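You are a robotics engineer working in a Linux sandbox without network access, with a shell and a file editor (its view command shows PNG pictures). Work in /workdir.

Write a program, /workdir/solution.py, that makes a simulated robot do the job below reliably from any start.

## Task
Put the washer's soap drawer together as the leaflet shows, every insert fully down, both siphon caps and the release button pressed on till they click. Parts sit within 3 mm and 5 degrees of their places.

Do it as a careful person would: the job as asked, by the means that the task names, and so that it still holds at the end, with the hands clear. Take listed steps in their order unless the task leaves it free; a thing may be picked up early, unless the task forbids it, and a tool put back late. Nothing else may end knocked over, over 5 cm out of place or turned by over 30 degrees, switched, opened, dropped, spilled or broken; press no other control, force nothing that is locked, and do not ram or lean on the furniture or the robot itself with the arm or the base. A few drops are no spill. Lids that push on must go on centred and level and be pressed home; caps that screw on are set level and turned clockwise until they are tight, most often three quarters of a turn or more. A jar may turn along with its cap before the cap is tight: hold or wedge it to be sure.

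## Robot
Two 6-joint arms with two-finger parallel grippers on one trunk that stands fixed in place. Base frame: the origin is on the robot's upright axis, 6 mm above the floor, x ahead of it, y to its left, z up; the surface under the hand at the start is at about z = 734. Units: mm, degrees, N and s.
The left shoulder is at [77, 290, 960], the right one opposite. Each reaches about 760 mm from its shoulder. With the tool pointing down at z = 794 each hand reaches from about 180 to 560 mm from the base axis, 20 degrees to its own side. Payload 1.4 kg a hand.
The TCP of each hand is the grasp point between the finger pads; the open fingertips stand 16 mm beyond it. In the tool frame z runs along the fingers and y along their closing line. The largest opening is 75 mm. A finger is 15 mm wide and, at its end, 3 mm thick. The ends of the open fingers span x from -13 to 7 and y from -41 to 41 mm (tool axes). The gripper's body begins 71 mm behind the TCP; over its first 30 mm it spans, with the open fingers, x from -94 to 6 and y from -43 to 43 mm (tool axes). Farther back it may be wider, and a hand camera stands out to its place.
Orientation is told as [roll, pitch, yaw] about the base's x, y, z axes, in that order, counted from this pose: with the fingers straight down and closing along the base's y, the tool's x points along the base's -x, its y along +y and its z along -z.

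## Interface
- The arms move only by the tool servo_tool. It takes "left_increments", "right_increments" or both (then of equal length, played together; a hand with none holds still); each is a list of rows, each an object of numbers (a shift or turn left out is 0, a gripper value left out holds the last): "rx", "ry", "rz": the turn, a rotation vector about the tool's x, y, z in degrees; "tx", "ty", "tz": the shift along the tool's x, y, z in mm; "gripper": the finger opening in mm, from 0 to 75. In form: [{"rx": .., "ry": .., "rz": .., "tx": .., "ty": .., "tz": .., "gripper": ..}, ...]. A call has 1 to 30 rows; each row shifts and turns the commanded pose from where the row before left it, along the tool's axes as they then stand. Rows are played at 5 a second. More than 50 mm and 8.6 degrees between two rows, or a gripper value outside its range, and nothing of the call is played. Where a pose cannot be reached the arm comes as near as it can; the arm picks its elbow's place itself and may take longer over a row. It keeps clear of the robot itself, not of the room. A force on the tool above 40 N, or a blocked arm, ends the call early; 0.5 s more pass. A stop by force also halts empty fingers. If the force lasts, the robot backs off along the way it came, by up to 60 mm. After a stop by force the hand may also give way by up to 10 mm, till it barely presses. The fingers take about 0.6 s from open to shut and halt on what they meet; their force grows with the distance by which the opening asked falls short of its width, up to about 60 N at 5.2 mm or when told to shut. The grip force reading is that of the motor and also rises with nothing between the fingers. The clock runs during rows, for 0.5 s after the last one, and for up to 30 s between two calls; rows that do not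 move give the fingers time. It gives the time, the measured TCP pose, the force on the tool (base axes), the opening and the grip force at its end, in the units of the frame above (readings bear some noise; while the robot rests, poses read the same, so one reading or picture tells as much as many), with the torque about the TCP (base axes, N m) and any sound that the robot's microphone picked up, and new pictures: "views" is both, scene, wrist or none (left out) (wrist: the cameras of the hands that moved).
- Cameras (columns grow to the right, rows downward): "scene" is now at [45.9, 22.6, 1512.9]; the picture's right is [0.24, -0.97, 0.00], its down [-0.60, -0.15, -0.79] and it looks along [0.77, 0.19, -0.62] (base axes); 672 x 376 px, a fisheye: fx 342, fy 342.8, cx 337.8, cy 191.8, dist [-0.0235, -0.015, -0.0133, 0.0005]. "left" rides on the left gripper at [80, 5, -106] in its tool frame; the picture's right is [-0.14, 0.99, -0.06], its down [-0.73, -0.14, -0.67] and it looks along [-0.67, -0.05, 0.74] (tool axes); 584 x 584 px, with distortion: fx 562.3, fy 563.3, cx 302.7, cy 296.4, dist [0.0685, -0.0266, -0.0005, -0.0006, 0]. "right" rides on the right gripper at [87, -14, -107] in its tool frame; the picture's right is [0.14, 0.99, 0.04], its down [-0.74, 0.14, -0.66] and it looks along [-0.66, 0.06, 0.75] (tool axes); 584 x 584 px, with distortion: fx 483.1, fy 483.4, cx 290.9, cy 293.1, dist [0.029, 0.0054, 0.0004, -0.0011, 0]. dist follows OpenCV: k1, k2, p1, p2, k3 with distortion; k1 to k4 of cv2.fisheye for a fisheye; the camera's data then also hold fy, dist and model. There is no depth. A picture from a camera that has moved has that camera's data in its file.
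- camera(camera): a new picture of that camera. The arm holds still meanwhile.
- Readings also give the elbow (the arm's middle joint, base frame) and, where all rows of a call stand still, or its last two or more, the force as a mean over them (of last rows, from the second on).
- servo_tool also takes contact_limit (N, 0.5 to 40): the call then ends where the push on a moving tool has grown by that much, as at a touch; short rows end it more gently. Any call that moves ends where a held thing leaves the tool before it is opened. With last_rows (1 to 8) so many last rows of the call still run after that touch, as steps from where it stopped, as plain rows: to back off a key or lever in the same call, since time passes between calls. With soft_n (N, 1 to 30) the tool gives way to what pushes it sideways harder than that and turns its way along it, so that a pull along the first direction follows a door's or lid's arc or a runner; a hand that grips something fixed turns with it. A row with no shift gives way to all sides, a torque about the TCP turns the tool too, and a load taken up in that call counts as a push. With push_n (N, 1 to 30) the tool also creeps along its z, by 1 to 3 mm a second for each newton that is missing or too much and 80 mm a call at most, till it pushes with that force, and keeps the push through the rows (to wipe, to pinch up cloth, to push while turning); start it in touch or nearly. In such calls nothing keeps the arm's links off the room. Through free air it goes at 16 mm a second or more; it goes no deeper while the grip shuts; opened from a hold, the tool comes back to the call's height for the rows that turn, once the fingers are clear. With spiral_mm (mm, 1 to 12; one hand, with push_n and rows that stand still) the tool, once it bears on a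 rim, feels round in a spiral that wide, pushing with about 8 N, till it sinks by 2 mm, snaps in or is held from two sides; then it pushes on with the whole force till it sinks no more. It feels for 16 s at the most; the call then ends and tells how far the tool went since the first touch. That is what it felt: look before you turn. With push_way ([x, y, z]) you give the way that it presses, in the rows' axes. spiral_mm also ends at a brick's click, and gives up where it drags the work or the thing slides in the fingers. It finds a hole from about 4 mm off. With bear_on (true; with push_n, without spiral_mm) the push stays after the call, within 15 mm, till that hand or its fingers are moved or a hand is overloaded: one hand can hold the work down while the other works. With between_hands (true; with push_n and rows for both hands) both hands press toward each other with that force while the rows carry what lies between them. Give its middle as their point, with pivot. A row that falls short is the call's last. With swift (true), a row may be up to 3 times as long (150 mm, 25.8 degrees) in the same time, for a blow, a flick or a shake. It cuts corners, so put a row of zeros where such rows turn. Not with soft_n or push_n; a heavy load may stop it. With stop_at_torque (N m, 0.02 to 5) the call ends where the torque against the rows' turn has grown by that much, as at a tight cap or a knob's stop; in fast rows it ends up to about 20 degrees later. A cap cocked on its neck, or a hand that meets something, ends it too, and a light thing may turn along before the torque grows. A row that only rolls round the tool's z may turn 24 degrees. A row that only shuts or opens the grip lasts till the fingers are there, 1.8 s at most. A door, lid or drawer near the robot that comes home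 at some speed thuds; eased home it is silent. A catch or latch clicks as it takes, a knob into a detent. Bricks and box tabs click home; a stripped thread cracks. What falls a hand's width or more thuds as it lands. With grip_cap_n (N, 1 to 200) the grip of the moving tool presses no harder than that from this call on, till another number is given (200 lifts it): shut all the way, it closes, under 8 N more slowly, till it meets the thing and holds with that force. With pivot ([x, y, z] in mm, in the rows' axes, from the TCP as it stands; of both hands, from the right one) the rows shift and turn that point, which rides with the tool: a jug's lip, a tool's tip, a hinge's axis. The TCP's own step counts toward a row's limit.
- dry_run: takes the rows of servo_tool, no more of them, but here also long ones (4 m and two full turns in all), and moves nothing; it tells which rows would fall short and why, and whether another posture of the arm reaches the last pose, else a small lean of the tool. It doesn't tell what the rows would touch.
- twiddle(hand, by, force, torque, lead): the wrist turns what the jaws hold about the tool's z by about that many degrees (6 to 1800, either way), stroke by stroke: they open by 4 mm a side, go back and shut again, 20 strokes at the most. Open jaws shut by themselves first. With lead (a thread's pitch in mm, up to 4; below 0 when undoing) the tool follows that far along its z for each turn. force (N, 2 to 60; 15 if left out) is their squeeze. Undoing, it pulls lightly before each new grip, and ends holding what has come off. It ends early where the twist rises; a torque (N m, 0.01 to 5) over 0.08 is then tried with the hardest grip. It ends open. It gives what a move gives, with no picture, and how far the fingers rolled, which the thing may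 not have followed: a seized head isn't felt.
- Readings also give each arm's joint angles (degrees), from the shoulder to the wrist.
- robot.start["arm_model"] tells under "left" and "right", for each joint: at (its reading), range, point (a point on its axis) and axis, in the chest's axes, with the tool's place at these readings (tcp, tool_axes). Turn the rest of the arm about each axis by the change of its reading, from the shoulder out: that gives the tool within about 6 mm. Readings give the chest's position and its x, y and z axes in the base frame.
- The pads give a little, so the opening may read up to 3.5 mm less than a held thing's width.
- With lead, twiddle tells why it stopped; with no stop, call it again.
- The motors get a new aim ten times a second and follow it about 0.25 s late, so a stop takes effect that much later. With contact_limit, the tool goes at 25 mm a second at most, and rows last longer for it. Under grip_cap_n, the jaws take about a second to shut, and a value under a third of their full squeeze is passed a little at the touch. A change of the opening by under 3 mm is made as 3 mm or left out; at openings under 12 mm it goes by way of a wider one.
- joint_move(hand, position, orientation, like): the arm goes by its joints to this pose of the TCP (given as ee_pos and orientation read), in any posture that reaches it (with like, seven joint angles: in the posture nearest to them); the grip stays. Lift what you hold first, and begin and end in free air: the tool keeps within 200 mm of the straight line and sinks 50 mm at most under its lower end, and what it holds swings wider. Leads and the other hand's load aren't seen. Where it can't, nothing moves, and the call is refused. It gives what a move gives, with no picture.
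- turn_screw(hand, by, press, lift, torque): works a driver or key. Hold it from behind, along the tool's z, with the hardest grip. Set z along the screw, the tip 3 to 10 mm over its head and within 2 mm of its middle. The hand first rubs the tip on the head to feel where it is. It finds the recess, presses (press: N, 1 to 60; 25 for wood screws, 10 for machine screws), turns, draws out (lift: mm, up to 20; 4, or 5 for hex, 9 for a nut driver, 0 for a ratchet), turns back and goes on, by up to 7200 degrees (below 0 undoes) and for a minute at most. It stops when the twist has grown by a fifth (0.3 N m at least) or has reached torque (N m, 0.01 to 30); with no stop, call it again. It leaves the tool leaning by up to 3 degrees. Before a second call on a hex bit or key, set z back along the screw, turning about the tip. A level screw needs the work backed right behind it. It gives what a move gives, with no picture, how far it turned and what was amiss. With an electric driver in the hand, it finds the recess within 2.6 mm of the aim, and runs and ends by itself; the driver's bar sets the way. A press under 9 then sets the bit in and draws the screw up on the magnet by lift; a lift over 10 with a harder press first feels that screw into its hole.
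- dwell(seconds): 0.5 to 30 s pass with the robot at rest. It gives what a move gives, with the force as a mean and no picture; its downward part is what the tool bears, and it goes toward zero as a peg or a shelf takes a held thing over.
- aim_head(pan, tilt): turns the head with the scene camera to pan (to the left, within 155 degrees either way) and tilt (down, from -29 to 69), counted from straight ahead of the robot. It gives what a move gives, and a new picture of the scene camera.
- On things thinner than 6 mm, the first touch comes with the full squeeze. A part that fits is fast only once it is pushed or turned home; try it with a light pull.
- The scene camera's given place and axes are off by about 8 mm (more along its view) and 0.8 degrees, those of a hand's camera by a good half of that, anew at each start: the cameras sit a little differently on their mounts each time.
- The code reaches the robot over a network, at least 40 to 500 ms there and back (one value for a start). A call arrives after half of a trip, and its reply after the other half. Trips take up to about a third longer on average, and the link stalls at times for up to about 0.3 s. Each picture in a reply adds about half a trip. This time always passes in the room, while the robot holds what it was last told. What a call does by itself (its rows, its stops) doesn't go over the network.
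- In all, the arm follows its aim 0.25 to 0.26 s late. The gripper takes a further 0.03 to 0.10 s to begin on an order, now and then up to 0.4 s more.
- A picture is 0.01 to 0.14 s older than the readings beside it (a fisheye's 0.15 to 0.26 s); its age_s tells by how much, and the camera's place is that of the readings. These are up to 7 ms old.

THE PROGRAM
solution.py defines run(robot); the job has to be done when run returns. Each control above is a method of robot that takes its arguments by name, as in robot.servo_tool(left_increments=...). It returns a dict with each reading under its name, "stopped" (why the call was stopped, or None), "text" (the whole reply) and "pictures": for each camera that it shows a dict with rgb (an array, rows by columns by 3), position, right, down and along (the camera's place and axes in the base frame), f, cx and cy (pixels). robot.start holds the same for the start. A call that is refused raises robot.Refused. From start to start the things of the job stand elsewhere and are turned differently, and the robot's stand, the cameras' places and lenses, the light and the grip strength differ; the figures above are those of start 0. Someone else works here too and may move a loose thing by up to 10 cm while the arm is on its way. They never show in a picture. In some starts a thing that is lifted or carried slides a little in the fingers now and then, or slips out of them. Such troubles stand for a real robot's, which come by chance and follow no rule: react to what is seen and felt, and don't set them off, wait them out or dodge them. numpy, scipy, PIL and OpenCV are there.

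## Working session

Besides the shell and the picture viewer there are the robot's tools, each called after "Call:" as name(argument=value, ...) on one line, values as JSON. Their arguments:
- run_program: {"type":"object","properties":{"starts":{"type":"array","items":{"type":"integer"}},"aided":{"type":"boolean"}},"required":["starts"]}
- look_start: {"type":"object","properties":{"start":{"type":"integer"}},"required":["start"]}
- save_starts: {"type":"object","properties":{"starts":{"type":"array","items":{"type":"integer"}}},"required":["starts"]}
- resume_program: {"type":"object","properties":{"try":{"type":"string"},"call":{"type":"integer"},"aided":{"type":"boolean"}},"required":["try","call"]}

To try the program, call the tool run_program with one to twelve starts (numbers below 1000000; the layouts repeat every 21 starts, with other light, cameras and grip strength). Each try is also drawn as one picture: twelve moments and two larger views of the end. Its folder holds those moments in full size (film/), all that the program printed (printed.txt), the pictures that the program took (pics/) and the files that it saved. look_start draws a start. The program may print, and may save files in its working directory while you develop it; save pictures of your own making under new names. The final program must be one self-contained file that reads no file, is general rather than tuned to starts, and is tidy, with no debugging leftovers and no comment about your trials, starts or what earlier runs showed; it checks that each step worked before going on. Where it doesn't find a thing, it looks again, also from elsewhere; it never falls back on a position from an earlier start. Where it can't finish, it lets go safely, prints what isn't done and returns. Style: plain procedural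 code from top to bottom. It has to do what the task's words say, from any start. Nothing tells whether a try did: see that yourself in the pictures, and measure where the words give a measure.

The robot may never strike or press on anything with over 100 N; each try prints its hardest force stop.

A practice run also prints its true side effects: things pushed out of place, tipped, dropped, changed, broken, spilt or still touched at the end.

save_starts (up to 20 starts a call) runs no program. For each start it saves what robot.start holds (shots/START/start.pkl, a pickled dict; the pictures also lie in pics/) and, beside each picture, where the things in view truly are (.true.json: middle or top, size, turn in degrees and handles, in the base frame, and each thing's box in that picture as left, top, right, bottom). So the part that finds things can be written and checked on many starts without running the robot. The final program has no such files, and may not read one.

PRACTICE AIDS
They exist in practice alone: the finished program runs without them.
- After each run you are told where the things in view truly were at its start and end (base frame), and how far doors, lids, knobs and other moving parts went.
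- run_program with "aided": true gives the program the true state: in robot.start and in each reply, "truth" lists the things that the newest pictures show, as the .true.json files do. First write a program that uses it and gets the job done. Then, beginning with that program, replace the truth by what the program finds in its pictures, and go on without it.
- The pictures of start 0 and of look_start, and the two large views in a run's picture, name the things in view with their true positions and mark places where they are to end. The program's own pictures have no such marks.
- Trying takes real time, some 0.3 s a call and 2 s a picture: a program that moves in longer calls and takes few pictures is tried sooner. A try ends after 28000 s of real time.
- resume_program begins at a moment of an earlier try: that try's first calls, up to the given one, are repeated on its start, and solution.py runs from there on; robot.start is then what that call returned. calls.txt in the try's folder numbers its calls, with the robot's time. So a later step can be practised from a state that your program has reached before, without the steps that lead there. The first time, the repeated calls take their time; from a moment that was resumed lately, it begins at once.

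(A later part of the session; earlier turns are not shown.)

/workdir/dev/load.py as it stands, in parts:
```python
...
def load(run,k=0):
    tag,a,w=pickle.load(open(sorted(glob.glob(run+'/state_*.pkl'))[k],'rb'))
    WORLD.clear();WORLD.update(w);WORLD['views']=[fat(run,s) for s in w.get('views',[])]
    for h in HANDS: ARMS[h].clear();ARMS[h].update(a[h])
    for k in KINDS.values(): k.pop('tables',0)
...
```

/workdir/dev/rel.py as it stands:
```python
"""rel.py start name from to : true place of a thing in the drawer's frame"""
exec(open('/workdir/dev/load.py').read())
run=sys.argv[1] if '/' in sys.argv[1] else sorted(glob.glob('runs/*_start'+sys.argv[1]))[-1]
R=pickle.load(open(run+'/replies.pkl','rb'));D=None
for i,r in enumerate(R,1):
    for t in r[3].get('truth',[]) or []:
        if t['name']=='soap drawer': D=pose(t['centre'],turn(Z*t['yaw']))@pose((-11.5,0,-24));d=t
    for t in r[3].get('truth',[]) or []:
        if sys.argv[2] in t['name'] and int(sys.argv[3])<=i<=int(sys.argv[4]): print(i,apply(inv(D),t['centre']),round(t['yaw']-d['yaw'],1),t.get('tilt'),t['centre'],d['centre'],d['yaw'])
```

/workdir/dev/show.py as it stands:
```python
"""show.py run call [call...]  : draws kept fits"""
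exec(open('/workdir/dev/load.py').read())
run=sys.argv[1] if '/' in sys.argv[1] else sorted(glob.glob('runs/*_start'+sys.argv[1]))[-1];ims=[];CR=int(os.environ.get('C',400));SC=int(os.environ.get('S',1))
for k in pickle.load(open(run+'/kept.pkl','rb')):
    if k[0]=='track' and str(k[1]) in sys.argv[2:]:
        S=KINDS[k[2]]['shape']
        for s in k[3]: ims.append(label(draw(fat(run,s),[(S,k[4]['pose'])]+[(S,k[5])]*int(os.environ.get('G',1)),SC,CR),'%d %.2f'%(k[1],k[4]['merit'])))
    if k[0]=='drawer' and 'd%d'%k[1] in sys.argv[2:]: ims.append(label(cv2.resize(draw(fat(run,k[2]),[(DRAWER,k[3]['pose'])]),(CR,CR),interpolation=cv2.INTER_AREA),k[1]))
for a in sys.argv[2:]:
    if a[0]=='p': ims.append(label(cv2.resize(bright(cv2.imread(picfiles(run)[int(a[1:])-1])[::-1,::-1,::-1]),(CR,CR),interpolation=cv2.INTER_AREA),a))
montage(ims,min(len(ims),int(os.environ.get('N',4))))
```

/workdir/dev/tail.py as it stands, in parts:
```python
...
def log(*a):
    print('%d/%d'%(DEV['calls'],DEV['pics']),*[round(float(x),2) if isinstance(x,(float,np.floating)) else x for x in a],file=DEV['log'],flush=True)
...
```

```bash
cd /workdir && awk -F/ '$1>=519 && $1<=640' runs/024_start214/log.txt | grep -v "  land\|   end\|  feel" | cut -c1-190; python dev/rel.py 214 button 370 570 | cut -c1-150; python dev/show.py runs/024_start214 d379 d424 d454 d468
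```

```text
519/104 down [ 2.7 -1.7  3.8  0.2 -0.2  0. ] [-2.6  1.2  3.6]
523/104 checkpoint release button
525/105   registered 0.61 385 [-0.7 -0.9  1.7 -0.3  0.   0.4]
525/105 inspect button 0.65 [ 1.2  3.7 -0.  -0.   0.   0.8]
525/105   plan cost 0.8
525/105 PLAN release button button right True False 46.0 [0, 0] [ 414.  -298.4  759.8] [ 464.9 -167.3  796.4]
527/106   registered 0.72 278 [-0.3  0.3 -0.7 -0.1 -0.5 -0.1]
527/106 take button 0.47 96 [-0.  -0.3 -0.   0.   0.  -3. ]
529/106   descend [ 2.3 -0.1  1.3] 0
532/106 gripped 18.6 [-0.6 -0.8  2.8 -0.1  0.3 -0.2]
534/106 lift [ 0.7 -0.1 -1.9]
540/108   drawer right 0.82 271 [-0.2  2.1 -0.9  0.3 -0.1 -0.1]
540/108   drawer left 0.7 574 [ -2.8 -11.3  -1.5   0.2  -0.3  -0.3]
540/108 in hand 2 0.67 71 [-1.9  0.   4.2  0.  -1.4 -0. ]
542/108 lined up [-0.2  0.1  0.  -0.1 -1.6 -0. ] [-1.3  3.8 10.3 -0.2  0.4  0. ]
544/110   drawer right 0.85 222 [ 0.1 -0.9  1.   0.  -0.  -0. ]
544/110   drawer left 0.75 536 [ 0.7 -1.2 -0.3 -0.1 -0.1 -0.1]
544/110 in hand 2 0.67 96 [-1.7  0.   3.9  0.  -1.2 -0. ]
545/110 lined up [-0.1  0.3  0.   0.  -1.6  0. ] [-1.   3.5  9.7 -0.3  0.2 -0. ]
550/112   drawer right 0.84 216 [ 0.2 -1.2 -1.3  0.1 -0.  -0.2]
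550/112   drawer left 0.77 525 [ 0.1 -0.1 -0.1 -0.  -0.  -0. ]
550/112 in hand 2 0.67 92 [-1.9  0.   4.1  0.  -1.3 -0. ]
550/112   on rim [-0.1 -0.7 -1.5 -1.9 -0.4 -0. ]
553/112   push 0.0 [-1.   0.3  2.2 -0.1 -0.   0.2] [3.6 1.5 0.6] 18.6
554/112   push 4.0 [ 0.   0.3  0.3 -0.1 -0.1  0.1] [3.3 1.3 5.2] 18.6
555/112   push 8.0 [ 0.1 -0.4 -1.7 -0.2 -0.2  0.1] [-1.  -0.1 11.3] 18.6
556/112   push 12.0 [-0.  -0.4 -1.9 -0.2 -0.2  0.1] [ 1.3  0.3 13.3] 18.6
557/112   push 16.0 [ 0.7 -0.3 -2.8 -0.3 -0.1 -0. ] [ 1.7  0.2 16.7] 18.6
558/112 !! None ['heard: snap']
558/112   push 20.0 [ 0.8 -1.6 -4.8 -0.3 -0.2  0.1] [ 1.2  0.  19.9] 18.6
559/112 relaxed [-0.6  0.1 -0.1  0.1  0.2  0.1]
565/114   drawer right 0.82 232 [ 0.7  0.6  2.  -0.2  0.1  0.1]
565/114   drawer left 0.76 529 [0.1 0.2 0.1 0.  0.  0. ]
565/114 RESULT release button 0.71 [ 0.1  0.2 -0.8  0.   0.   0. ] ['snap']
565/114 checkpoint front panel
567/115   registered 0.66 739 [ 1.5 -0.3 -0.4  0.1 -0.  -0. ]
567/115 inspect panel 0.57 [-1.3  0.4  0.8 -0.3 -0.  -0.4]
567/115   plan cost 6.96
567/115 PLAN front panel panel left False False 40.0 [-5, -5] [503.8 250.8 760.2] [303.9   3.5 747.9]
569/116   registered 0.63 340 [-0.7  0.7 -0.2  0.1 -0.1 -0.1]
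569/116 take panel 0.72 398 [ 0.7 -0.4  0.1  0.4  0.1  0.2]
577/116   descend [-2.7 11.8 -0.3] 0
583/116 gripped 13.4 [ 0.3  4.5 -1.1  0.1 -0.9  0.3]
585/116 lift [ 0.3  0.  -2.5]
588/117   registered 0.68 330 [-0.7 -0.2  0.8 -0.3  0.2  0.3]
588/117 in hand 1 0.59 190 [-0.6 -0.  -1.   0.  -0.8  0. ]
590/117 down [-9.5  2.  -2.6  2.4  2.  -0.6] [-2.4  3.3  7. ]
594/117 checkpoint front panel
596/118   registered 0.74 445 [-1.3  0.9 -0.4 -0.3  0.1 -0.5]
596/118 inspect panel 0.66 [ 2.1 -3.2 -0.8 -0.3 -0.5  0.3]
596/118   plan cost 0.93
596/118 PLAN front panel panel left True False 40.0 [-15, -15] [292.3   4.9 747. ] [500.5  75.6 760.7]
598/119   registered 0.0 0 [ 0.  0.  0.  0.  0. -0.]
598/119 take panel 0.75 450 [ 2.2  2.2 -0.3  0.3  0.6  0.1]
604/119   descend [-3.3  1.1 -8.3] 0
608/119 gripped 20.2 [-0.8 -0.1 -8.   1.4 -0.5  0. ]
610/119 TROUBLE the fingers missed the panel
610/119 checkpoint front panel
612/120   registered 0.76 444 [ 0.8  0.9 -0.1  0.1 -0.1 -0. ]
612/120 inspect panel 0.69 [ 2.4 -2.1  0.4 -0.4 -0.5  0. ]
612/120   plan cost 1.63
612/120 PLAN front panel panel left True False 40.0 [-15, -15] [295.    2.7 747.4] [500.5  75.6 760.7]
614/121   registered 0.0 0 [ 0.  0.  0.  0.  0. -0.]
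614/121 take panel 0.74 455 [ 2.1  1.  -0.3  0.4  0.7  0.3]
620/121   descend [-4.   0.4 -6.9] 0
623/121 gripped 20.2 [-0.3  1.1 -6.1  1.6 -1.   0.7]
625/121 TROUBLE the fingers missed the panel
625/121 checkpoint front panel
627/122   registered 0.73 445 [ 0.3  0.  -0.  -0.   0.   0. ]
627/122 inspect panel 0.7 [ 4.4 -2.1  0.4 -0.3 -0.2  0.7]
627/122   plan cost 2.34
627/122 PLAN front panel panel left True False 40.0 [-15, -15] [299.5   0.4 747.8] [500.5  75.6 760.7]
629/123   registered 0.0 0 [ 0.  0.  0.  0.  0. -0.]
629/123 take panel 0.72 448 [ 2.6  1.  -0.3  0.4  0.5  0.4]
635/123   descend [-1.7 -2.1 -1.9] 0
639/123 gripped 13.4 [-0.6 -0.2 -1.1  0.9 -0.7  0.2]
370 [265.7 -36.6  10. ] 272.0 86 [421.0, -285.0, 769.0] [484.0, -36.0, 783.0] -96.0
371 [266.3 -32.5  32. ] 272.0 86 [425.0, -286.0, 791.0] [484.0, -36.0, 783.0] -96.0
372 [266.9 -28.5  65. ] 272.0 86 [429.0, -287.0, 824.0] [484.0, -36.0, 783.0] -96.0
373 [130.1   0.4  73. ] 157.0 4 [472.0, -154.0, 832.0] [484.0, -36.0, 783.0] -96.0
374 [130.1   0.4  73. ] 157.0 4 [472.0, -154.0, 832.0] [484.0, -36.0, 783.0] -96.0
375 [130.1   0.4  73. ] 157.0 4 [472.0, -154.0, 832.0] [484.0, -36.0, 783.0] -96.0
376 [130.1   0.4  73. ] 157.0 4 [472.0, -154.0, 832.0] [484.0, -36.0, 783.0] -96.0
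377 [127.8   3.2  62. ] 157.0 3 [475.0, -152.0, 821.0] [484.0, -36.0, 783.0] -96.0
378 [127.8   3.2  62. ] 157.0 3 [475.0, -152.0, 821.0] [484.0, -36.0, 783.0] -96.0
379 [127.8   3.2  62. ] 157.0 3 [475.0, -152.0, 821.0] [484.0, -36.0, 783.0] -96.0
380 [128.    1.2  56. ] 157.0 3 [473.0, -152.0, 815.0] [484.0, -36.0, 783.0] -96.0
381 [128.2  -0.8  50. ] 157.0 3 [471.0, -152.0, 809.0] [484.0, -36.0, 783.0] -96.0
382 [128.1   0.2  49. ] 157.0 3 [472.0, -152.0, 808.0] [484.0, -36.0, 783.0] -96.0
383 [127.1   0.1  48. ] 157.0 3 [472.0, -151.0, 807.0] [484.0, -36.0, 783.0] -96.0
384 [127.1   0.1  48. ] 157.0 3 [472.0, -151.0, 807.0] [484.0, -36.0, 783.0] -96.0
385 [127.1   0.1  48. ] 157.0 3 [472.0, -151.0, 807.0] [484.0, -36.0, 783.0] -96.0
386 [127.1   0.1  48. ] 157.0 3 [472.0, -151.0, 807.0] [484.0, -36.0, 783.0] -96.0
387 [128.1   0.2  48. ] 157.0 3 [472.0, -151.0, 807.0] [484.0, -35.0, 783.0] -96.0
388 [128.1   0.2  48. ] 157.0 3 [472.0, -151.0, 807.0] [484.0, -35.0, 783.0] -96.0
389 [128.1   0.2  45. ] 157.0 3 [472.0, -152.0, 807.0] [484.0, -36.0, 786.0] -96.0
390 [129.1   0.3  43. ] 157.0 3 [472.0, -153.0, 806.0] [484.0, -36.0, 787.0] -96.0
391 [128.    1.2  42. ] 157.0 3 [472.0, -153.0, 806.0] [483.0, -37.0, 788.0] -96.0
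392 [128.    1.2  41. ] 157.0 2 [472.0, -153.0, 806.0] [483.0, -37.0, 789.0] -96.0
393 [128.1   0.2  48. ] 157.0 2 [472.0, -151.0, 807.0] [484.0, -35.0, 783.0] -96.0
394 [128.1   0.2  48. ] 157.0 2 [472.0, -151.0, 807.0] [484.0, -35.0, 783.0] -96.0
395 [127.8   3.2  70. ] 157.0 3 [475.0, -151.0, 829.0] [484.0, -35.0, 783.0] -96.0
396 [128.2  -0.8  72. ] 157.0 2 [471.0, -151.0, 831.0] [484.0, -35.0, 783.0] -96.0
397 [128.2  -0.8  72. ] 157.0 2 [471.0, -151.0, 831.0] [484.0, -35.0, 783.0] -96.0
398 [128.2  -0.8  72. ] 157.0 2 [471.0, -151.0, 831.0] [484.0, -35.0, 783.0] -96.0
399 [128.2  -0.8  72. ] 157.0 2 [471.0, -151.0, 831.0] [484.0, -35.0, 783.0] -96.0
400 [127.5   6.2  62. ] 158.0 2 [478.0, -151.0, 821.0] [484.0, -35.0, 783.0] -96.0
401 [127.7   4.2  62. ] 158.0 2 [476.0, -151.0, 821.0] [484.0, -35.0, 783.0] -96.0
402 [127.7   4.2  62. ] 158.0 2 [476.0, -151.0, 821.0] [484.0, -35.0, 783.0] -96.0
403 [127.7   4.2  62. ] 158.0 2 [476.0, -151.0, 821.0] [484.0, -35.0, 783.0] -96.0
404 [128.    1.2  55. ] 158.0 2 [473.0, -151.0, 814.0] [484.0, -35.0, 783.0] -96.0
405 [129.1   0.3  51. ] 158.0 2 [472.0, -152.0, 810.0] [484.0, -35.0, 783.0] -96.0
406 [128.1   0.2  48. ] 158.0 2 [472.0, -151.0, 807.0] [484.0, -35.0, 783.0] -96.0
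407 [128.1   0.2  48. ] 158.0 3 [472.0, -151.0, 807.0] [484.0, -35.0, 783.0] -96.0
408 [128.1   0.2  48. ] 157.0 3 [472.0, -151.0, 807.0] [484.0, -35.0, 783.0] -96.0
409 [128.1   0.2  48. ] 157.0 3 [472.0, -151.0, 807.0] [484.0, -35.0, 783.0] -96.0
410 [128.1   0.2  48. ] 158.0 3 [472.0, -151.0, 807.0] [484.0, -35.0, 783.0] -96.0
411 [128.1   0.2  48. ] 158.0 3 [472.0, -151.0, 807.0] [484.0, -35.0, 783.0] -96.0
412 [128.1   0.2  48. ] 158.0 3 [472.0, -151.0, 807.0] [484.0, -35.0, 783.0] -96.0
413 [128.1   0.2  48. ] 157.0 3 [472.0, -151.0, 807.0] [484.0, -35.0, 783.0] -96.0
414 [128.1   0.2  45. ] 158.0 3 [472.0, -152.0, 807.0] [484.0, -36.0, 786.0] -96.0
415 [126.1  -0.    7. ] 157.0 1 [471.0, -160.0, 798.0] [483.0, -46.0, 815.0] -96.0
416 [125.1  -0.1  -2. ] 156.0 0 [471.0, -162.0, 796.0] [483.0, -49.0, 822.0] -96.0
417 [129.9   0.3  39. ] 157.0 5 [474.0, -147.0, 806.0] [484.0, -29.0, 791.0] -95.0
418 [129.9   0.3  39. ] 157.0 5 [474.0, -147.0, 806.0] [484.0, -29.0, 791.0] -95.0
419 [129.8   1.3  62. ] 157.0 6 [476.0, -146.0, 828.0] [485.0, -28.0, 790.0] -95.0
420 [129.6   4.3  71. ] 157.0 6 [479.0, -146.0, 837.0] [485.0, -28.0, 790.0] -95.0
421 [132.2  -2.5  66. ] 157.0 4 [472.0, -148.0, 832.0] [485.0, -28.0, 790.0] -95.0
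422 [132.2  -2.5  66. ] 157.0 4 [472.0, -148.0, 832.0] [485.0, -28.0, 790.0] -95.0
423 [132.2  -2.5  66. ] 157.0 4 [472.0, -148.0, 832.0] [485.0, -28.0, 790.0] -95.0
424 [132.2  -2.5  66. ] 157.0 4 [472.0, -148.0, 832.0] [485.0, -28.0, 790.0] -95.0
425 [129.2   8.3  60. ] 157.0 5 [483.0, -146.0, 826.0] [485.0, -28.0, 790.0] -95.0
426 [129.5   5.3  60. ] 157.0 5 [480.0, -146.0, 826.0] [485.0, -28.0, 790.0] -95.0
427 [129.5   5.3  60. ] 157.0 5 [480.0, -146.0, 826.0] [485.0, -28.0, 790.0] -95.0
428 [129.6   4.3  60. ] 157.0 5 [479.0, -146.0, 826.0] [485.0, -28.0, 790.0] -95.0
429 [128.5   5.2  61. ] 157.0 6 [480.0, -145.0, 827.0] [485.0, -28.0, 790.0] -95.0
430 [127.2   8.1  63. ] 157.0 7 [483.0, -144.0, 829.0] [485.0, -28.0, 790.0] -95.0
431 [127.5   5.1  63. ] 157.0 6 [480.0, -144.0, 829.0] [485.0, -28.0, 790.0] -95.0
432 [127.6   4.1  63. ] 157.0 6 [479.0, -144.0, 829.0] [485.0, -28.0, 790.0] -95.0
433 [127.5   5.1  63. ] 157.0 6 [480.0, -144.0, 829.0] [485.0, -28.0, 790.0] -95.0
434 [127.7   3.1  59. ] 157.0 7 [478.0, -144.0, 825.0] [485.0, -28.0, 790.0] -95.0
435 [127.8   1.1  54. ] 157.0 7 [476.0, -144.0, 820.0] [485.0, -28.0, 790.0] -95.0
436 [128.   -0.8  49. ] 157.0 7 [474.0, -144.0, 815.0] [485.0, -28.0, 790.0] -95.0
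437 [128.   -0.8  48. ] 157.0 7 [474.0, -144.0, 814.0] [485.0, -28.0, 790.0] -95.0
438 [127.8   2.1  46. ] 157.0 6 [477.0, -144.0, 812.0] [485.0, -28.0, 790.0] -95.0
439 [127.8   2.1  43. ] 157.0 6 [476.0, -145.0, 810.0] [484.0, -29.0, 791.0] -95.0
440 [127.8   2.1  43. ] 157.0 7 [476.0, -145.0, 810.0] [484.0, -29.0, 791.0] -95.0
441 [127.8   2.1  43. ] 157.0 7 [476.0, -145.0, 810.0] [484.0, -29.0, 791.0] -95.0
442 [128.7   3.2  39. ] 156.0 6 [477.0, -147.0, 809.0] [484.0, -30.0, 794.0] -95.0
443 [127.6   4.1  23. ] 156.0 6 [477.0, -152.0, 806.0] [483.0, -36.0, 807.0] -95.0
444 [106.9   1.  -38. ] 156.0 2 [472.0, -164.0, 784.0] [481.0, -69.0, 846.0] -96.0
445 [105.9   0.9 -38. ] 157.0 2 [472.0, -163.0, 784.0] [481.0, -69.0, 846.0] -96.0
446 [105.9   0.9 -38. ] 156.0 2 [472.0, -163.0, 784.0] [481.0, -69.0, 846.0] -96.0
447 [119.1   0.2 -17. ] 156.0 4 [472.0, -159.0, 792.0] [483.0, -52.0, 833.0] -96.0
448 [129.   -0.8  49. ] 157.0 8 [474.0, -141.0, 808.0] [485.0, -24.0, 783.0] -95.0
449 [128.7   3.2  70. ] 157.0 7 [478.0, -141.0, 829.0] [485.0, -24.0, 783.0] -95.0
450 [128.4   6.2  98. ] 157.0 7 [481.0, -141.0, 857.0] [485.0, -24.0, 783.0] -95.0
451 [130.1  -1.7  77. ] 157.0 7 [473.0, -142.0, 836.0] [485.0, -24.0, 783.0] -95.0
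452 [130.   -0.7  77. ] 157.0 7 [474.0, -142.0, 836.0] [485.0, -24.0, 783.0] -95.0
453 [130.   -0.7  77. ] 157.0 7 [474.0, -142.0, 836.0] [485.0, -24.0, 783.0] -95.0
454 [130.   -0.7  77. ] 157.0 7 [474.0, -142.0, 836.0] [485.0, -24.0, 783.0] -95.0
455 [133.6   4.7  60. ] 156.0 4 [479.0, -146.0, 819.0] [485.0, -24.0, 783.0] -95.0
456 [133.6   4.7  60. ] 156.0 4 [479.0, -146.0, 819.0] [485.0, -24.0, 783.0] -95.0
457 [133.6   4.7  60. ] 156.0 4 [479.0, -146.0, 819.0] [485.0, -24.0, 783.0] -95.0
458 [126.5   5.   63. ] 156.0 4 [480.0, -139.0, 822.0] [485.0, -24.0, 783.0] -95.0
459 [126.5   5.   62. ] 156.0 4 [480.0, -139.0, 821.0] [485.0, -24.0, 783.0] -95.0
460 [126.8   2.1  62. ] 156.0 4 [477.0, -139.0, 821.0] [485.0, -24.0, 783.0] -95.0
461 [126.6   4.   63. ] 157.0 4 [479.0, -139.0, 822.0] [485.0, -24.0, 783.0] -95.0
462 [126.7   3.   63. ] 157.0 4 [478.0, -139.0, 822.0] [485.0, -24.0, 783.0] -95.0
463 [126.8   2.1  59. ] 157.0 4 [477.0, -139.0, 818.0] [485.0, -24.0, 783.0] -95.0
464 [126.9   0.1  54. ] 157.0 4 [475.0, -139.0, 813.0] [485.0, -24.0, 783.0] -95.0
465 [126.9   0.1  52. ] 157.0 4 [475.0, -139.0, 811.0] [485.0, -24.0, 783.0] -95.0
466 [126.9   0.1  52. ] 157.0 4 [475.0, -139.0, 811.0] [485.0, -24.0, 783.0] -95.0
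467 [126.9   0.1  52. ] 157.0 4 [475.0, -139.0, 811.0] [485.0, -24.0, 783.0] -95.0
468 [126.9   0.1  52. ] 157.0 4 [475.0, -139.0, 811.0] [485.0, -24.0, 783.0] -95.0
469 [126.9   0.1  52. ] 157.0 4 [475.0, -139.0, 811.0] [485.0, -24.0, 783.0] -95.0
470 [126.9   0.1  52. ] 157.0 4 [475.0, -139.0, 811.0] [485.0, -24.0, 783.0] -95.0
471 [129.   -0.8  49. ] 156.0 4 [474.0, -141.0, 808.0] [485.0, -24.0, 783.0] -95.0
472 [129.   -0.8  49. ] 156.0 4 [474.0, -141.0, 808.0] [485.0, -24.0, 783.0] -95.0
473 [127.9   0.1  49. ] 156.0 4 [475.0, -140.0, 808.0] [485.0, -24.0, 783.0] -95.0
474 [127.9   0.1  48. ] 156.0 4 [475.0, -140.0, 807.0] [485.0, -24.0, 783.0] -95.0
475 [127.9   0.1  48. ] 156.0 4 [475.0, -140.0, 807.0] [485.0, -24.0, 783.0] -95.0
476 [127.9   0.1  48. ] 156.0 4 [475.0, -140.0, 807.0] [485.0, -24.0, 783.0] -95.0
477 [127.9   0.1  48. ] 156.0 4 [475.0, -140.0, 807.0] [485.0, -24.0, 783.0] -95.0
478 [127.9   0.1  48. ] 156.0 4 [475.0, -140.0, 807.0] [485.0, -24.0, 783.0] -95.0
479 [128.9   0.2  47. ] 156.0 4 [475.0, -141.0, 807.0] [485.0, -24.0, 784.0] -95.0
480 [129.   -0.8  39. ] 156.0 4 [474.0, -143.0, 806.0] [485.0, -26.0, 791.0] -95.0
481 [126.  -1.   3.] 155.0 1 [473.0, -154.0, 797.0] [484.0, -40.0, 818.0] -95.0
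482 [105.8   0.2 -38. ] 154.0 2 [473.0, -163.0, 784.0] [481.0, -69.0, 846.0] -95.0
483 [108.8   0.5 -35. ] 155.0 2 [473.0, -163.0, 785.0] [481.0, -66.0, 844.0] -95.0
484 [130.   -0.7  24. ] 155.0 6 [474.0, -148.0, 803.0] [485.0, -30.0, 803.0] -95.0
485 [132.9   0.6  65. ] 156.0 5 [475.0, -145.0, 824.0] [485.0, -24.0, 783.0] -95.0
486 [131.7   3.5  92. ] 156.0 5 [478.0, -144.0, 851.0] [485.0, -24.0, 783.0] -95.0
487 [128.   -0.8  69. ] 156.0 5 [474.0, -140.0, 828.0] [485.0, -24.0, 783.0] -95.0
488 [128.   -0.8  69. ] 156.0 5 [474.0, -140.0, 828.0] [485.0, -24.0, 783.0] -95.0
489 [128.   -0.8  69. ] 156.0 5 [474.0, -140.0, 828.0] [485.0, -24.0, 783.0] -95.0
490 [128.   -0.8  69. ] 156.0 5 [474.0, -140.0, 828.0] [485.0, -24.0, 783.0] -95.0
491 [127.5   5.1  63. ] 156.0 5 [480.0, -140.0, 822.0] [485.0, -24.0, 783.0] -95.0
492 [127.5   5.1  63. ] 156.0 5 [480.0, -140.0, 822.0] [485.0, -24.0, 783.0] -95.0
493 [127.5   5.1  63. ] 156.0 5 [480.0, -140.0, 822.0] [485.0, -24.0, 783.0] -95.0
494 [127.6   4.1  63. ] 156.0 5 [479.0, -140.0, 822.0] [485.0, -24.0, 783.0] -95.0
495 [127.6   4.1  63. ] 156.0 5 [479.0, -140.0, 822.0] [485.0, -24.0, 783.0] -95.0
496 [127.6   4.1  63. ] 156.0 5 [479.0, -140.0, 822.0] [485.0, -24.0, 783.0] -95.0
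497 [127.6   4.1  63. ] 156.0 5 [479.0, -140.0, 822.0] [485.0, -24.0, 783.0] -95.0
498 [126.7   3.   64. ] 156.0 5 [478.0, -139.0, 823.0] [485.0, -24.0, 783.0] -95.0
499 [126.7   3.   61. ] 156.0 5 [478.0, -139.0, 820.0] [485.0, -24.0, 783.0] -95.0
500 [126.8   2.1  59. ] 156.0 5 [477.0, -139.0, 818.0] [485.0, -24.0, 783.0] -95.0
501 [126.8   1.1  56. ] 156.0 5 [476.0, -139.0, 815.0] [485.0, -24.0, 783.0] -95.0
502 [128.   -0.8  52. ] 156.0 5 [474.0, -140.0, 811.0] [485.0, -24.0, 783.0] -95.0
503 [129.   -0.8  49. ] 156.0 5 [474.0, -141.0, 808.0] [485.0, -24.0, 783.0] -95.0
504 [127.9   0.1  49. ] 156.0 6 [475.0, -140.0, 808.0] [485.0, -24.0, 783.0] -95.0
505 [127.9   0.1  49. ] 156.0 6 [475.0, -140.0, 808.0] [485.0, -24.0, 783.0] -95.0
506 [127.9   0.1  49. ] 156.0 6 [475.0, -140.0, 808.0] [485.0, -24.0, 783.0] -95.0
507 [127.9   0.1  49. ] 156.0 6 [475.0, -140.0, 808.0] [485.0, -24.0, 783.0] -95.0
508 [127.9   0.1  49. ] 156.0 6 [475.0, -140.0, 808.0] [485.0, -24.0, 783.0] -95.0
509 [127.9   0.1  49. ] 156.0 6 [475.0, -140.0, 808.0] [485.0, -24.0, 783.0] -95.0
510 [127.9   0.1  49. ] 156.0 6 [475.0, -140.0, 808.0] [485.0, -24.0, 783.0] -95.0
511 [127.9   0.1  47. ] 156.0 6 [475.0, -140.0, 807.0] [485.0, -24.0, 784.0] -95.0
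512 [129.   -0.8  30. ] 155.0 3 [474.0, -146.0, 804.0] [485.0, -29.0, 798.0] -95.0
513 [107.8   0.4 -35. ] 153.0 5 [473.0, -163.0, 785.0] [481.0, -67.0, 844.0] -95.0
514 [134.5  -3.2  87. ] 155.0 4 [468.0, -156.0, 846.0] [484.0, -34.0, 783.0] -96.0
515 [134.5  -3.2  87. ] 155.0 4 [468.0, -156.0, 846.0] [484.0, -34.0, 783.0] -96.0
516 [267.6 -35.4  31. ] 164.0 8 [422.0, -285.0, 790.0] [484.0, -34.0, 783.0] -96.0
517 [267.6 -35.4  31. ] 164.0 8 [422.0, -285.0, 790.0] [484.0, -34.0, 783.0] -96.0
518 [267.  -29.5  13. ] 165.0 8 [428.0, -285.0, 772.0] [484.0, -34.0, 783.0] -96.0
519 [267.  -29.5  13. ] 165.0 8 [428.0, -285.0, 772.0] [484.0, -34.0, 783.0] -96.0
520 [267.  -29.5  13. ] 165.0 8 [428.0, -285.0, 772.0] [484.0, -34.0, 783.0] -96.0
521 [265.  -29.7   7. ] 166.0 0 [428.0, -283.0, 766.0] [484.0, -34.0, 783.0] -96.0
522 [265.  -29.7   7. ] 166.0 0 [428.0, -283.0, 766.0] [484.0, -34.0, 783.0] -96.0
523 [265.  -29.7   7. ] 166.0 0 [428.0, -283.0, 766.0] [484.0, -34.0, 783.0] -96.0
524 [265.  -29.7   7. ] 166.0 0 [428.0, -283.0, 766.0] [484.0, -34.0, 783.0] -96.0
525 [265.  -29.7   7. ] 166.0 0 [428.0, -283.0, 766.0] [484.0, -34.0, 783.0] -96.0
526 [265.  -29.7   7. ] 166.0 0 [428.0, -283.0, 766.0] [484.0, -34.0, 783.0] -96.0
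527 [265.  -29.7   7. ] 166.0 0 [428.0, -283.0, 766.0] [484.0, -34.0, 783.0] -96.0
528 [265.  -29.7   7. ] 166.0 0 [428.0, -283.0, 766.0] [484.0, -34.0, 783.0] -96.0
529 [265.  -29.7   7. ] 166.0 0 [428.0, -283.0, 766.0] [484.0, -34.0, 783.0] -96.0
530 [265.  -29.7   7. ] 166.0 0 [428.0, -283.0, 766.0] [484.0, -34.0, 783.0] -96.0
531 [265.  -29.7   7. ] 166.0 0 [428.0, -283.0, 766.0] [484.0, -34.0, 783.0] -96.0
532 [265.  -29.7   7. ] 166.0 0 [428.0, -283.0, 766.0] [484.0, -34.0, 783.0] -96.0
533 [265.  -29.7   7. ] 166.0 0 [428.0, -283.0, 766.0] [484.0, -34.0, 783.0] -96.0
534 [264.7 -26.7  28. ] 166.0 1 [431.0, -283.0, 787.0] [484.0, -34.0, 783.0] -96.0
535 [264.3 -22.7  62. ] 166.0 1 [435.0, -283.0, 821.0] [484.0, -34.0, 783.0] -96.0
536 [264.3 -22.7  62. ] 166.0 1 [435.0, -283.0, 821.0] [484.0, -34.0, 783.0] -96.0
537 [132.    1.6  71. ] 35.0 1 [473.0, -154.0, 830.0] [484.0, -34.0, 783.0] -96.0
538 [132.    1.6  71. ] 35.0 1 [473.0, -154.0, 830.0] [484.0, -34.0, 783.0] -96.0
539 [132.    1.6  71. ] 35.0 1 [473.0, -154.0, 830.0] [484.0, -34.0, 783.0] -96.0
540 [132.    1.6  71. ] 35.0 1 [473.0, -154.0, 830.0] [484.0, -34.0, 783.0] -96.0
541 [126.6   5.1  62. ] 34.0 1 [477.0, -149.0, 821.0] [484.0, -34.0, 783.0] -96.0
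542 [125.7   4.   63. ] 34.0 2 [476.0, -148.0, 822.0] [484.0, -34.0, 783.0] -96.0
543 [125.7   4.   63. ] 34.0 2 [476.0, -148.0, 822.0] [484.0, -34.0, 783.0] -96.0
544 [125.7   4.   63. ] 34.0 2 [476.0, -148.0, 822.0] [484.0, -34.0, 783.0] -96.0
545 [125.8   3.   63. ] 34.0 1 [475.0, -148.0, 822.0] [484.0, -34.0, 783.0] -96.0
546 [127.    1.1  56. ] 34.0 1 [473.0, -149.0, 815.0] [484.0, -34.0, 783.0] -96.0
547 [127.2  -0.9  52. ] 34.0 2 [471.0, -149.0, 811.0] [484.0, -34.0, 783.0] -96.0
548 [127.1   0.1  52. ] 34.0 2 [472.0, -149.0, 811.0] [484.0, -34.0, 783.0] -96.0
549 [127.1   0.1  52. ] 34.0 2 [472.0, -149.0, 811.0] [484.0, -34.0, 783.0] -96.0
550 [127.1   0.1  51. ] 34.0 2 [472.0, -149.0, 810.0] [484.0, -34.0, 783.0] -96.0
551 [128.1   0.2  46. ] 34.0 1 [472.0, -150.0, 805.0] [484.0, -34.0, 783.0] -96.0
552 [128.1   0.2  44. ] 34.0 2 [472.0, -150.0, 803.0] [484.0, -34.0, 783.0] -96.0
553 [128.1   0.2  44. ] 34.0 1 [472.0, -150.0, 803.0] [484.0, -34.0, 783.0] -96.0
554 [128.1   0.2  44. ] 34.0 1 [472.0, -150.0, 803.0] [484.0, -34.0, 783.0] -96.0
555 [128.1   0.2  44. ] 34.0 1 [472.0, -150.0, 803.0] [484.0, -34.0, 783.0] -96.0
556 [128.    1.2  44. ] 34.0 1 [473.0, -150.0, 803.0] [484.0, -34.0, 783.0] -96.0
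557 [128.    1.2  44. ] 34.0 1 [473.0, -150.0, 803.0] [484.0, -34.0, 783.0] -96.0
558 [128.1   0.2  42. ] 34.0 1 [472.0, -150.0, 802.0] [484.0, -34.0, 784.0] -96.0
559 [128.1   0.2  43. ] 34.0 0 [472.0, -150.0, 802.0] [484.0, -34.0, 783.0] -96.0
560 [128.1   0.2  43. ] 34.0 0 [472.0, -150.0, 802.0] [484.0, -34.0, 783.0] -96.0
561 [128.1   0.2  43. ] 34.0 0 [472.0, -150.0, 802.0] [484.0, -34.0, 783.0] -96.0
562 [128.1   0.2  43. ] 34.0 0 [472.0, -150.0, 802.0] [484.0, -34.0, 783.0] -96.0
563 [128.1   0.2  43. ] 34.0 0 [473.0, -150.0, 802.0] [485.0, -34.0, 783.0] -96.0
564 [128.1   0.2  43. ] 34.0 0 [473.0, -150.0, 802.0] [485.0, -34.0, 783.0] -96.0
565 [128.1   0.2  43. ] 34.0 0 [473.0, -150.0, 802.0] [485.0, -34.0, 783.0] -96.0
566 [128.1   0.2  43. ] 34.0 0 [473.0, -150.0, 802.0] [485.0, -34.0, 783.0] -96.0
567 [128.1   0.2  43. ] 34.0 0 [473.0, -150.0, 802.0] [485.0, -34.0, 783.0] -96.0
568 [128.1   0.2  43. ] 34.0 0 [473.0, -150.0, 802.0] [485.0, -34.0, 783.0] -96.0
569 [128.1   0.2  43. ] 34.0 0 [473.0, -150.0, 802.0] [485.0, -34.0, 783.0] -96.0
570 [128.1   0.2  43. ] 34.0 0 [473.0, -150.0, 802.0] [485.0, -34.0, 783.0] -96.0
```

View /tmp/m.png

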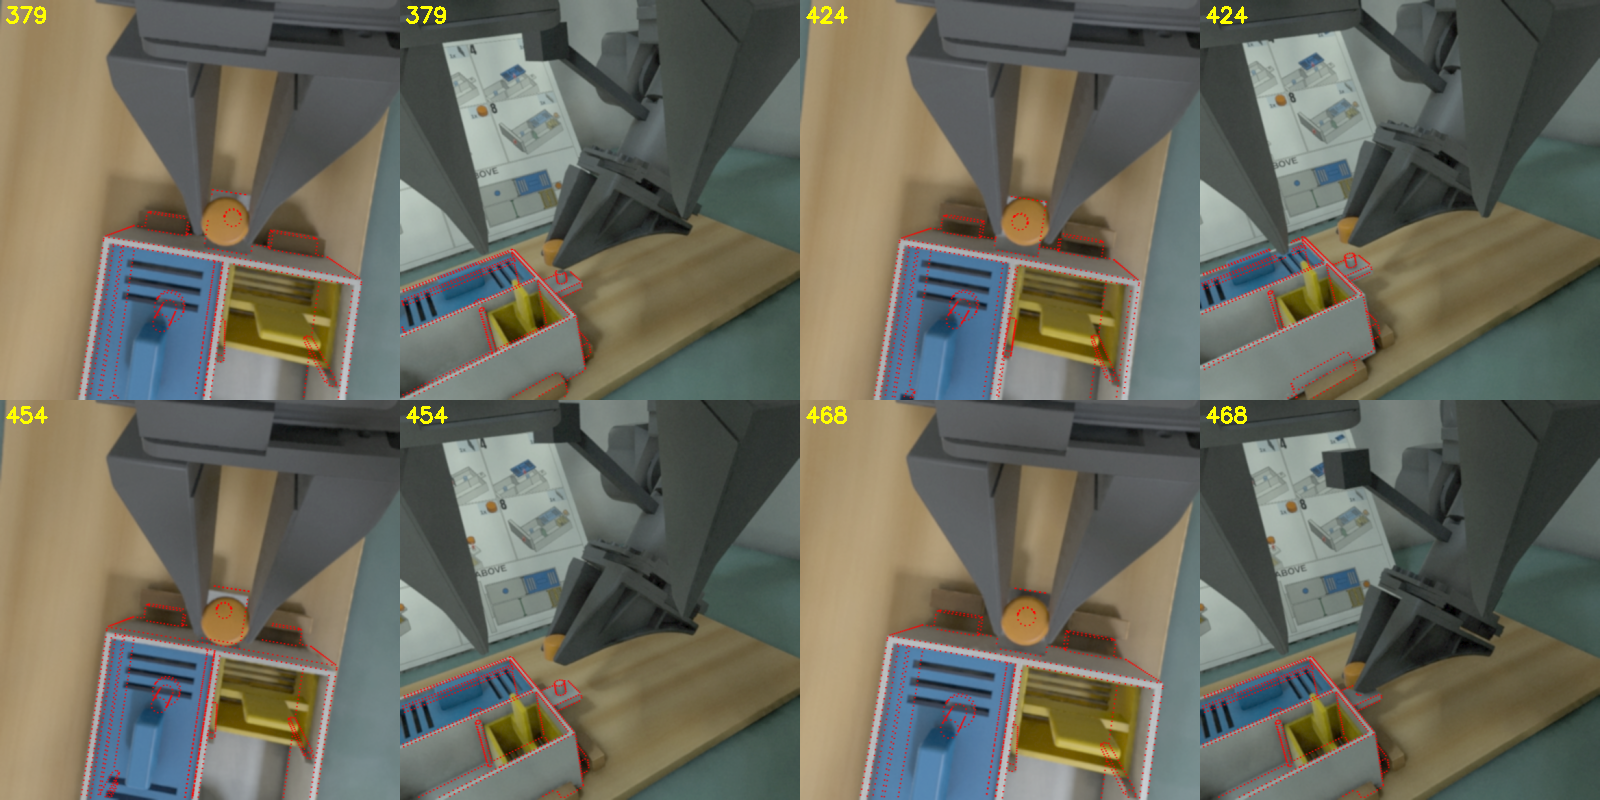

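```bash
cd /workdir && cat > dev/btn.py <<'E'
import glob,pickle,re,sys,numpy as np
for run in sorted(glob.glob('runs/0*')):
    if run[5:8]<sys.argv[1]: continue
    try: L=open(run+'/log.txt').read().splitlines();R=pickle.load(open(run+'/replies.pkl','rb'))
    except Exception: continue
    out=[]
    for i,l in enumerate(L):
        if 'RESULT' in l and ('button' in l or 'cap' in l):
            p=[m for m in L[:i] if ' push ' in m][-1];c=int(p.split('/')[0])
            pl=[m for m in L[:i] if 'PLAN' in m];ih=[m for m in L[:i] if 'in hand' in m][-1]
            z=[t['centre'][2] for r in R[c-8:c] for t in r[3].get('truth',[]) or [] if t['name']=='soap drawer']
            n=re.findall(r'-?\d+\.\d*',p)
            out.append('%s F%s/%s z%s'%('B' if 'button' in l else 'c',n[0][:-2],n[9],n[3])+(' lift %s tilt %s ih %s'%(max(z)-min(z) if z else '?',re.findall(r'\[-?\d+, -?\d+\]',pl[-1]) if pl else '',re.findall(r'-?\d+\.\d*',ih)[1:4:2]) if 'button' in l else ''))
    if out: print(run[5:],' | '.join(out))
E
python dev/btn.py 012
```

```text
014_start0 c F32/30.8 z-9.3 | c F32/30.9 z-9.7 | B F32/35.6 z-13. lift 1.0 tilt  ih ['0.1', '-0.1']
015_start1 c F24/25.1 z-6.4 | c F16/19. z-2.1
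015_start3 c F20/22.3 z-4.9 | c F12/15.6 z-1.7
015_start7 c F20/21.7 z-3.5 | c F12/13.4 z-1.7
019_start4 c F16/20.8 z-2.4
019_start5 c F12/17.9 z-2.9 | c F16/19.8 z-3.2 | B F16/17.7 z-3.2 lift 0.0 tilt ['[0, 0]'] ih ['-1.7', '0.3']
019_start6 c F12/14.5 z-5.1 | c F20/21.5 z-5. | B F20/21. z-6.3 lift 4.0 tilt ['[0, 0]'] ih ['-2.1', '0.3']
019_start7 c F24/24.3 z-8.4 | c F12/13.7 z-1.9 | B F16/16.9 z-4. lift 2.0 tilt ['[0, 0]'] ih ['0.5', '0.6']
019_start8 c F16/15.6 z-5.5
019_start9 c F20/20.1 z-3.7 | c F16/19.6 z-3.1 | B F12/15.7 z-3.5 lift 3.0 tilt ['[0, 0]'] ih ['-1.2', '-0.1']
020_start8 c F12/12.2 z-4.4 | c F16/16.8 z-4.6
021_start4 c F12/15.2 z-1.8 | c F16/15.8 z-4.6
022_start1 c F24/24.6 z-6.6 | c F16/18.9 z-3.3 | B F12/13.8 z-3.4 lift 3.0 tilt ['[0, 0]'] ih ['0.1', '-0.4']
022_start10 c F16/16.8 z-3.3 | c F16/17.2 z-3.8 | B F20/22.4 z-4. lift 0.0 tilt ['[0, 0]'] ih ['-1.3', '-0.2']
022_start11 c F16/20.3 z-2. | c F12/14.9 z-2.3 | B F12/14.8 z-1.7 lift 0.0 tilt ['[-15, -15]'] ih ['-3.1', '1.6']
022_start12 c F12/16.7 z-3. | c F8/11.8 z-2.2
022_start13 c F12/16.1 z-3.2 | c F16/14.9 z-5.3 | B F24/19.9 z-6.8 lift 3.0 tilt ['[-5, -5]'] ih ['0.8', '3.']
022_start2 c F20/19.9 z-5.6 | c F12/14.4 z-3.4 | B F16/19.5 z-4.2 lift 2.0 tilt ['[0, 0]'] ih ['-2.3', '0.2']
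022_start3 c F24/22.5 z-5.2 | c F12/16.3 z-2.1 | B F12/15.7 z-3.6 lift 2.0 tilt ['[0, 0]'] ih ['-1.7', '0.3']
024_start210 c F16/18.5 z-2.4 | c F16/19.4 z-3.9 | B F28/26.8 z-11.1 lift 0.0 tilt ['[0, 0]'] ih ['-0.6', '1.3']
024_start214 c F12/14.2 z-2.1 | c F12/14.7 z-2.1 | B F20/19.9 z-4.8 lift 1.0 tilt ['[0, 0]'] ih ['-1.9', '4.1']
024_start218 c F16/13.1 z-6. | c F20/20.2 z-4.4 | B F24/22.2 z-7.3 lift 2.0 tilt ['[0, 0]'] ih ['1.', '0.9']
024_start222 c F20/18.5 z-5.6 | c F20/21.6 z-3. | B F32/26.6 z-4.9 lift 0.0 tilt ['[0, 0]'] ih ['-1.9', '-0.5']
024_start224 c F12/14.5 z-3.2 | c F16/18.5 z-4.9 | B F20/22.8 z-5.7 lift 1.0 tilt ['[0, 0]'] ih ['-1.5', '-0.1']
024_start225 c F16/14.2 z-6.2 | c F16/20.3 z-3.5 | B F16/19.9 z-4.1 lift 4.0 tilt ['[0, 0]'] ih ['-1.5', '0.2']
```

```bash
cd /workdir && cat dev/joints.py; python dev/joints.py runs/024_start214 left 568 608 | cut -c1-200
```

```text
exec(open('/workdir/dev/load.py').read())
run=sys.argv[1] if '/' in sys.argv[1] else sorted(glob.glob('runs/*_start'+sys.argv[1]))[-1];h=sys.argv[2]
R=pickle.load(open(run+'/replies.pkl','rb'));last=None
f=lambda v,n=2:' '.join('%5.*f'%(n,x) for x in v)
for i,(n,aim,k,r) in enumerate(R,1):
    if h+'_ee_pos' not in r: continue
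    q=inverse(h,read_pose(r,h))
    if int(sys.argv[3])<=i<=int(sys.argv[4]): print(i,'cmd',f(aim[h]-last),'| moved',f(q-last),'| F',f(r[h+'_ft_force'],1))
    last=q
568 cmd -1.20 20.06 -23.32  6.58  6.38 53.35 | moved -1.12 19.01 -22.81  6.86  7.35 53.37 | F   1.0   0.3   0.9
570 cmd  0.21  0.12 -0.61 -0.92 -2.51 -0.19 | moved -0.00  0.02  0.12 -0.44 -0.44 -0.00 | F   0.4   0.0   0.6
571 cmd  0.21  0.12 -0.61  0.04 -2.46 -0.19 | moved -0.02 -0.10  0.74 -0.34 -0.48  0.02 | F   3.5   0.6  -0.1
572 cmd -0.35  3.80  3.23 -5.41  0.85  0.81 | moved -0.08  2.80  3.76 -5.01  1.59  0.60 | F  -2.5   0.4   2.0
573 cmd  0.21 -1.77 -0.61  0.04 -0.26 -0.19 | moved  0.06 -0.22  0.22 -0.12  0.34 -0.06 | F   5.1  -0.7  -0.8
574 cmd  0.15 -1.96 -0.83  0.17 -0.60 -0.13 | moved -0.03 -0.13  0.10  0.01  0.32  0.03 | F   4.9   0.6  -1.6
575 cmd  0.21 -1.77 -0.61  0.04 -0.26 -0.19 | moved  0.06 -0.26  0.07 -0.01  0.46 -0.05 | F   4.7  -0.1  -0.5
576 cmd  0.21 -1.77 -0.61  0.04 -0.26 -0.19 | moved  0.07 -0.06  0.08 -0.05  0.32  0.04 | F   4.5  -0.7  -1.8
577 cmd  0.15 -2.12 -0.70  0.09 -0.58 -0.22 | moved -0.07 -0.62  0.01 -0.05  0.27 -0.04 | F   6.7  -0.3   0.2
578 cmd  0.21  0.12 -0.61 -1.52 -3.05 -1.36 | moved  0.05  0.11  0.17 -1.31 -1.11 -0.48 | F   1.7  -0.1   1.0
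579 cmd  0.21  0.12 -0.61  0.81 -3.45 -0.19 | moved -0.03 -0.04  0.05  0.14 -1.48  0.02 | F   1.6  -0.6   1.1
580 cmd  0.21  0.12 -0.61 -0.43 -3.16 -0.19 | moved  0.04 -0.04  0.08 -0.44 -1.24 -0.05 | F   3.0   0.0   0.6
581 cmd  0.21  0.12 -0.61  0.97 -2.06 -0.19 | moved  0.04 -0.01  0.20  0.03 -0.36  0.06 | F   2.0  -0.2   0.7
582 cmd  0.21  0.12 -0.61  0.04 -0.26 -0.19 | moved -0.07  0.13 -0.17  0.18  0.58 -0.03 | F   0.7   0.6   1.1
583 cmd  0.28 -0.02 -0.44 -0.14 -0.84 -0.16 | moved  0.14 -0.40  0.32 -0.14  0.78  0.06 | F   4.9   0.1   1.9
584 cmd  0.21  0.12 -0.61  0.04 -0.26 -0.19 | moved -0.00  0.15 -0.26  0.19  0.29  0.01 | F   0.7  -0.9   1.0
585 cmd  0.21 -2.38 -4.31  4.43 -0.26 -0.19 | moved  0.02 -0.47 -1.78  3.27  0.37 -0.01 | F   0.3   0.0  -2.5
586 cmd  0.21 -2.50 -6.36  6.60 -0.26 -0.19 | moved -0.02 -0.51 -4.00  5.64  0.44 -0.07 | F  -0.3  -0.3  -3.1
587 cmd -39.92 -17.46 36.08 -12.69  2.18 91.43 | moved -40.73 -16.92 35.90 -11.89  2.98 91.75 | F  -0.1  -0.9   0.3
589 cmd  1.28  1.69  2.92 -6.01 -2.70 -0.25 | moved  0.10  1.50  1.48 -2.65 -1.57  0.19 | F   1.1  -1.8   9.2
590 cmd  0.21  1.80 -0.65  0.02 -0.26 -0.19 | moved -0.19  0.33 -0.65  0.76  0.08  0.05 | F  -2.4   3.3   7.0
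591 cmd  0.21  0.01 -0.65  0.02 -0.26 -0.19 | moved -0.08  0.03 -0.12  0.18 -0.02 -0.02 | F  -0.6   2.3   2.5
592 cmd  0.29 -0.02 -0.53 -0.17 -0.24 -0.17 | moved  0.03 -0.02  0.04 -0.01 -0.01  0.06 | F  -2.5   2.8   1.0
593 cmd  0.21  0.01 -0.65  0.02 -0.26 -0.19 | moved  0.02  0.08 -0.02  0.03 -0.02 -0.01 | F  -2.8   2.3   0.6
594 cmd  0.21 -5.59 -7.04 10.41 -0.26 -0.19 | moved  0.08 -3.07 -5.94 10.06  0.01  0.14 | F   0.2   0.7  -1.9
595 cmd -5.65 -18.51 17.50 -16.81 -6.56 -114.66 | moved -5.80 -16.04 16.67 -15.78 -5.54 -113.37 | F   2.2  -1.9  -0.7
597 cmd  1.73 12.87 -7.63 -1.15 -12.89 -62.33 | moved  0.92 13.07 -8.00 -0.67 -12.11 -61.15 | F  -0.7  -1.1   1.0
599 cmd  1.51 -2.57 -0.72  1.02 -1.60 -2.27 | moved  0.65  0.06 -0.20  0.84 -0.51 -1.11 | F  -0.1   0.4  -2.1
600 cmd  0.24 -0.20 -0.60 -1.70  1.29 -0.25 | moved -0.20  0.00  0.06 -1.31  1.20  0.13 | F  -1.4   1.7   1.2
601 cmd  0.95  2.84  3.49 -5.85 -2.24 -1.16 | moved  0.12  3.16  2.90 -5.17 -1.07 -0.16 | F  -0.2  -1.1   1.3
602 cmd  0.24 -1.98 -0.60  0.00 -0.26 -0.25 | moved -0.24 -0.15  0.16 -0.24  0.07  0.19 | F  -0.1   0.3  -2.1
603 cmd  0.49 -2.24 -0.76  0.24 -0.33 -0.44 | moved  0.09  0.06 -0.15  0.18 -0.03 -0.02 | F   0.2  -0.2  -1.2
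604 cmd  0.39 -2.85 -0.61  0.06 -0.29 -0.43 | moved -0.11 -0.09  0.08 -0.07  0.03 -0.07 | F  -0.5  -0.6  -2.2
605 cmd  0.24 -0.20 -0.60 -1.33  1.64  0.88 | moved -0.03  0.03  0.05 -0.63  1.56  0.90 | F  -1.4   1.8  -0.4
606 cmd  0.24 -0.20 -0.60 -0.82 -1.43 -1.48 | moved -0.01  0.06 -0.06 -0.29 -0.41 -0.34 | F  -1.6   1.3   0.1
607 cmd  0.24 -0.20 -0.60  0.00 -0.26 -0.25 | moved -0.03  0.07 -0.04 -0.01  0.09  0.03 | F  -2.0   3.0   0.7
608 cmd  0.27 -0.27 -0.56  0.01 -0.35 -0.28 | moved -0.02  0.03 -0.13  0.47 -0.14 -0.06 | F  -2.2   3.6   0.7
```

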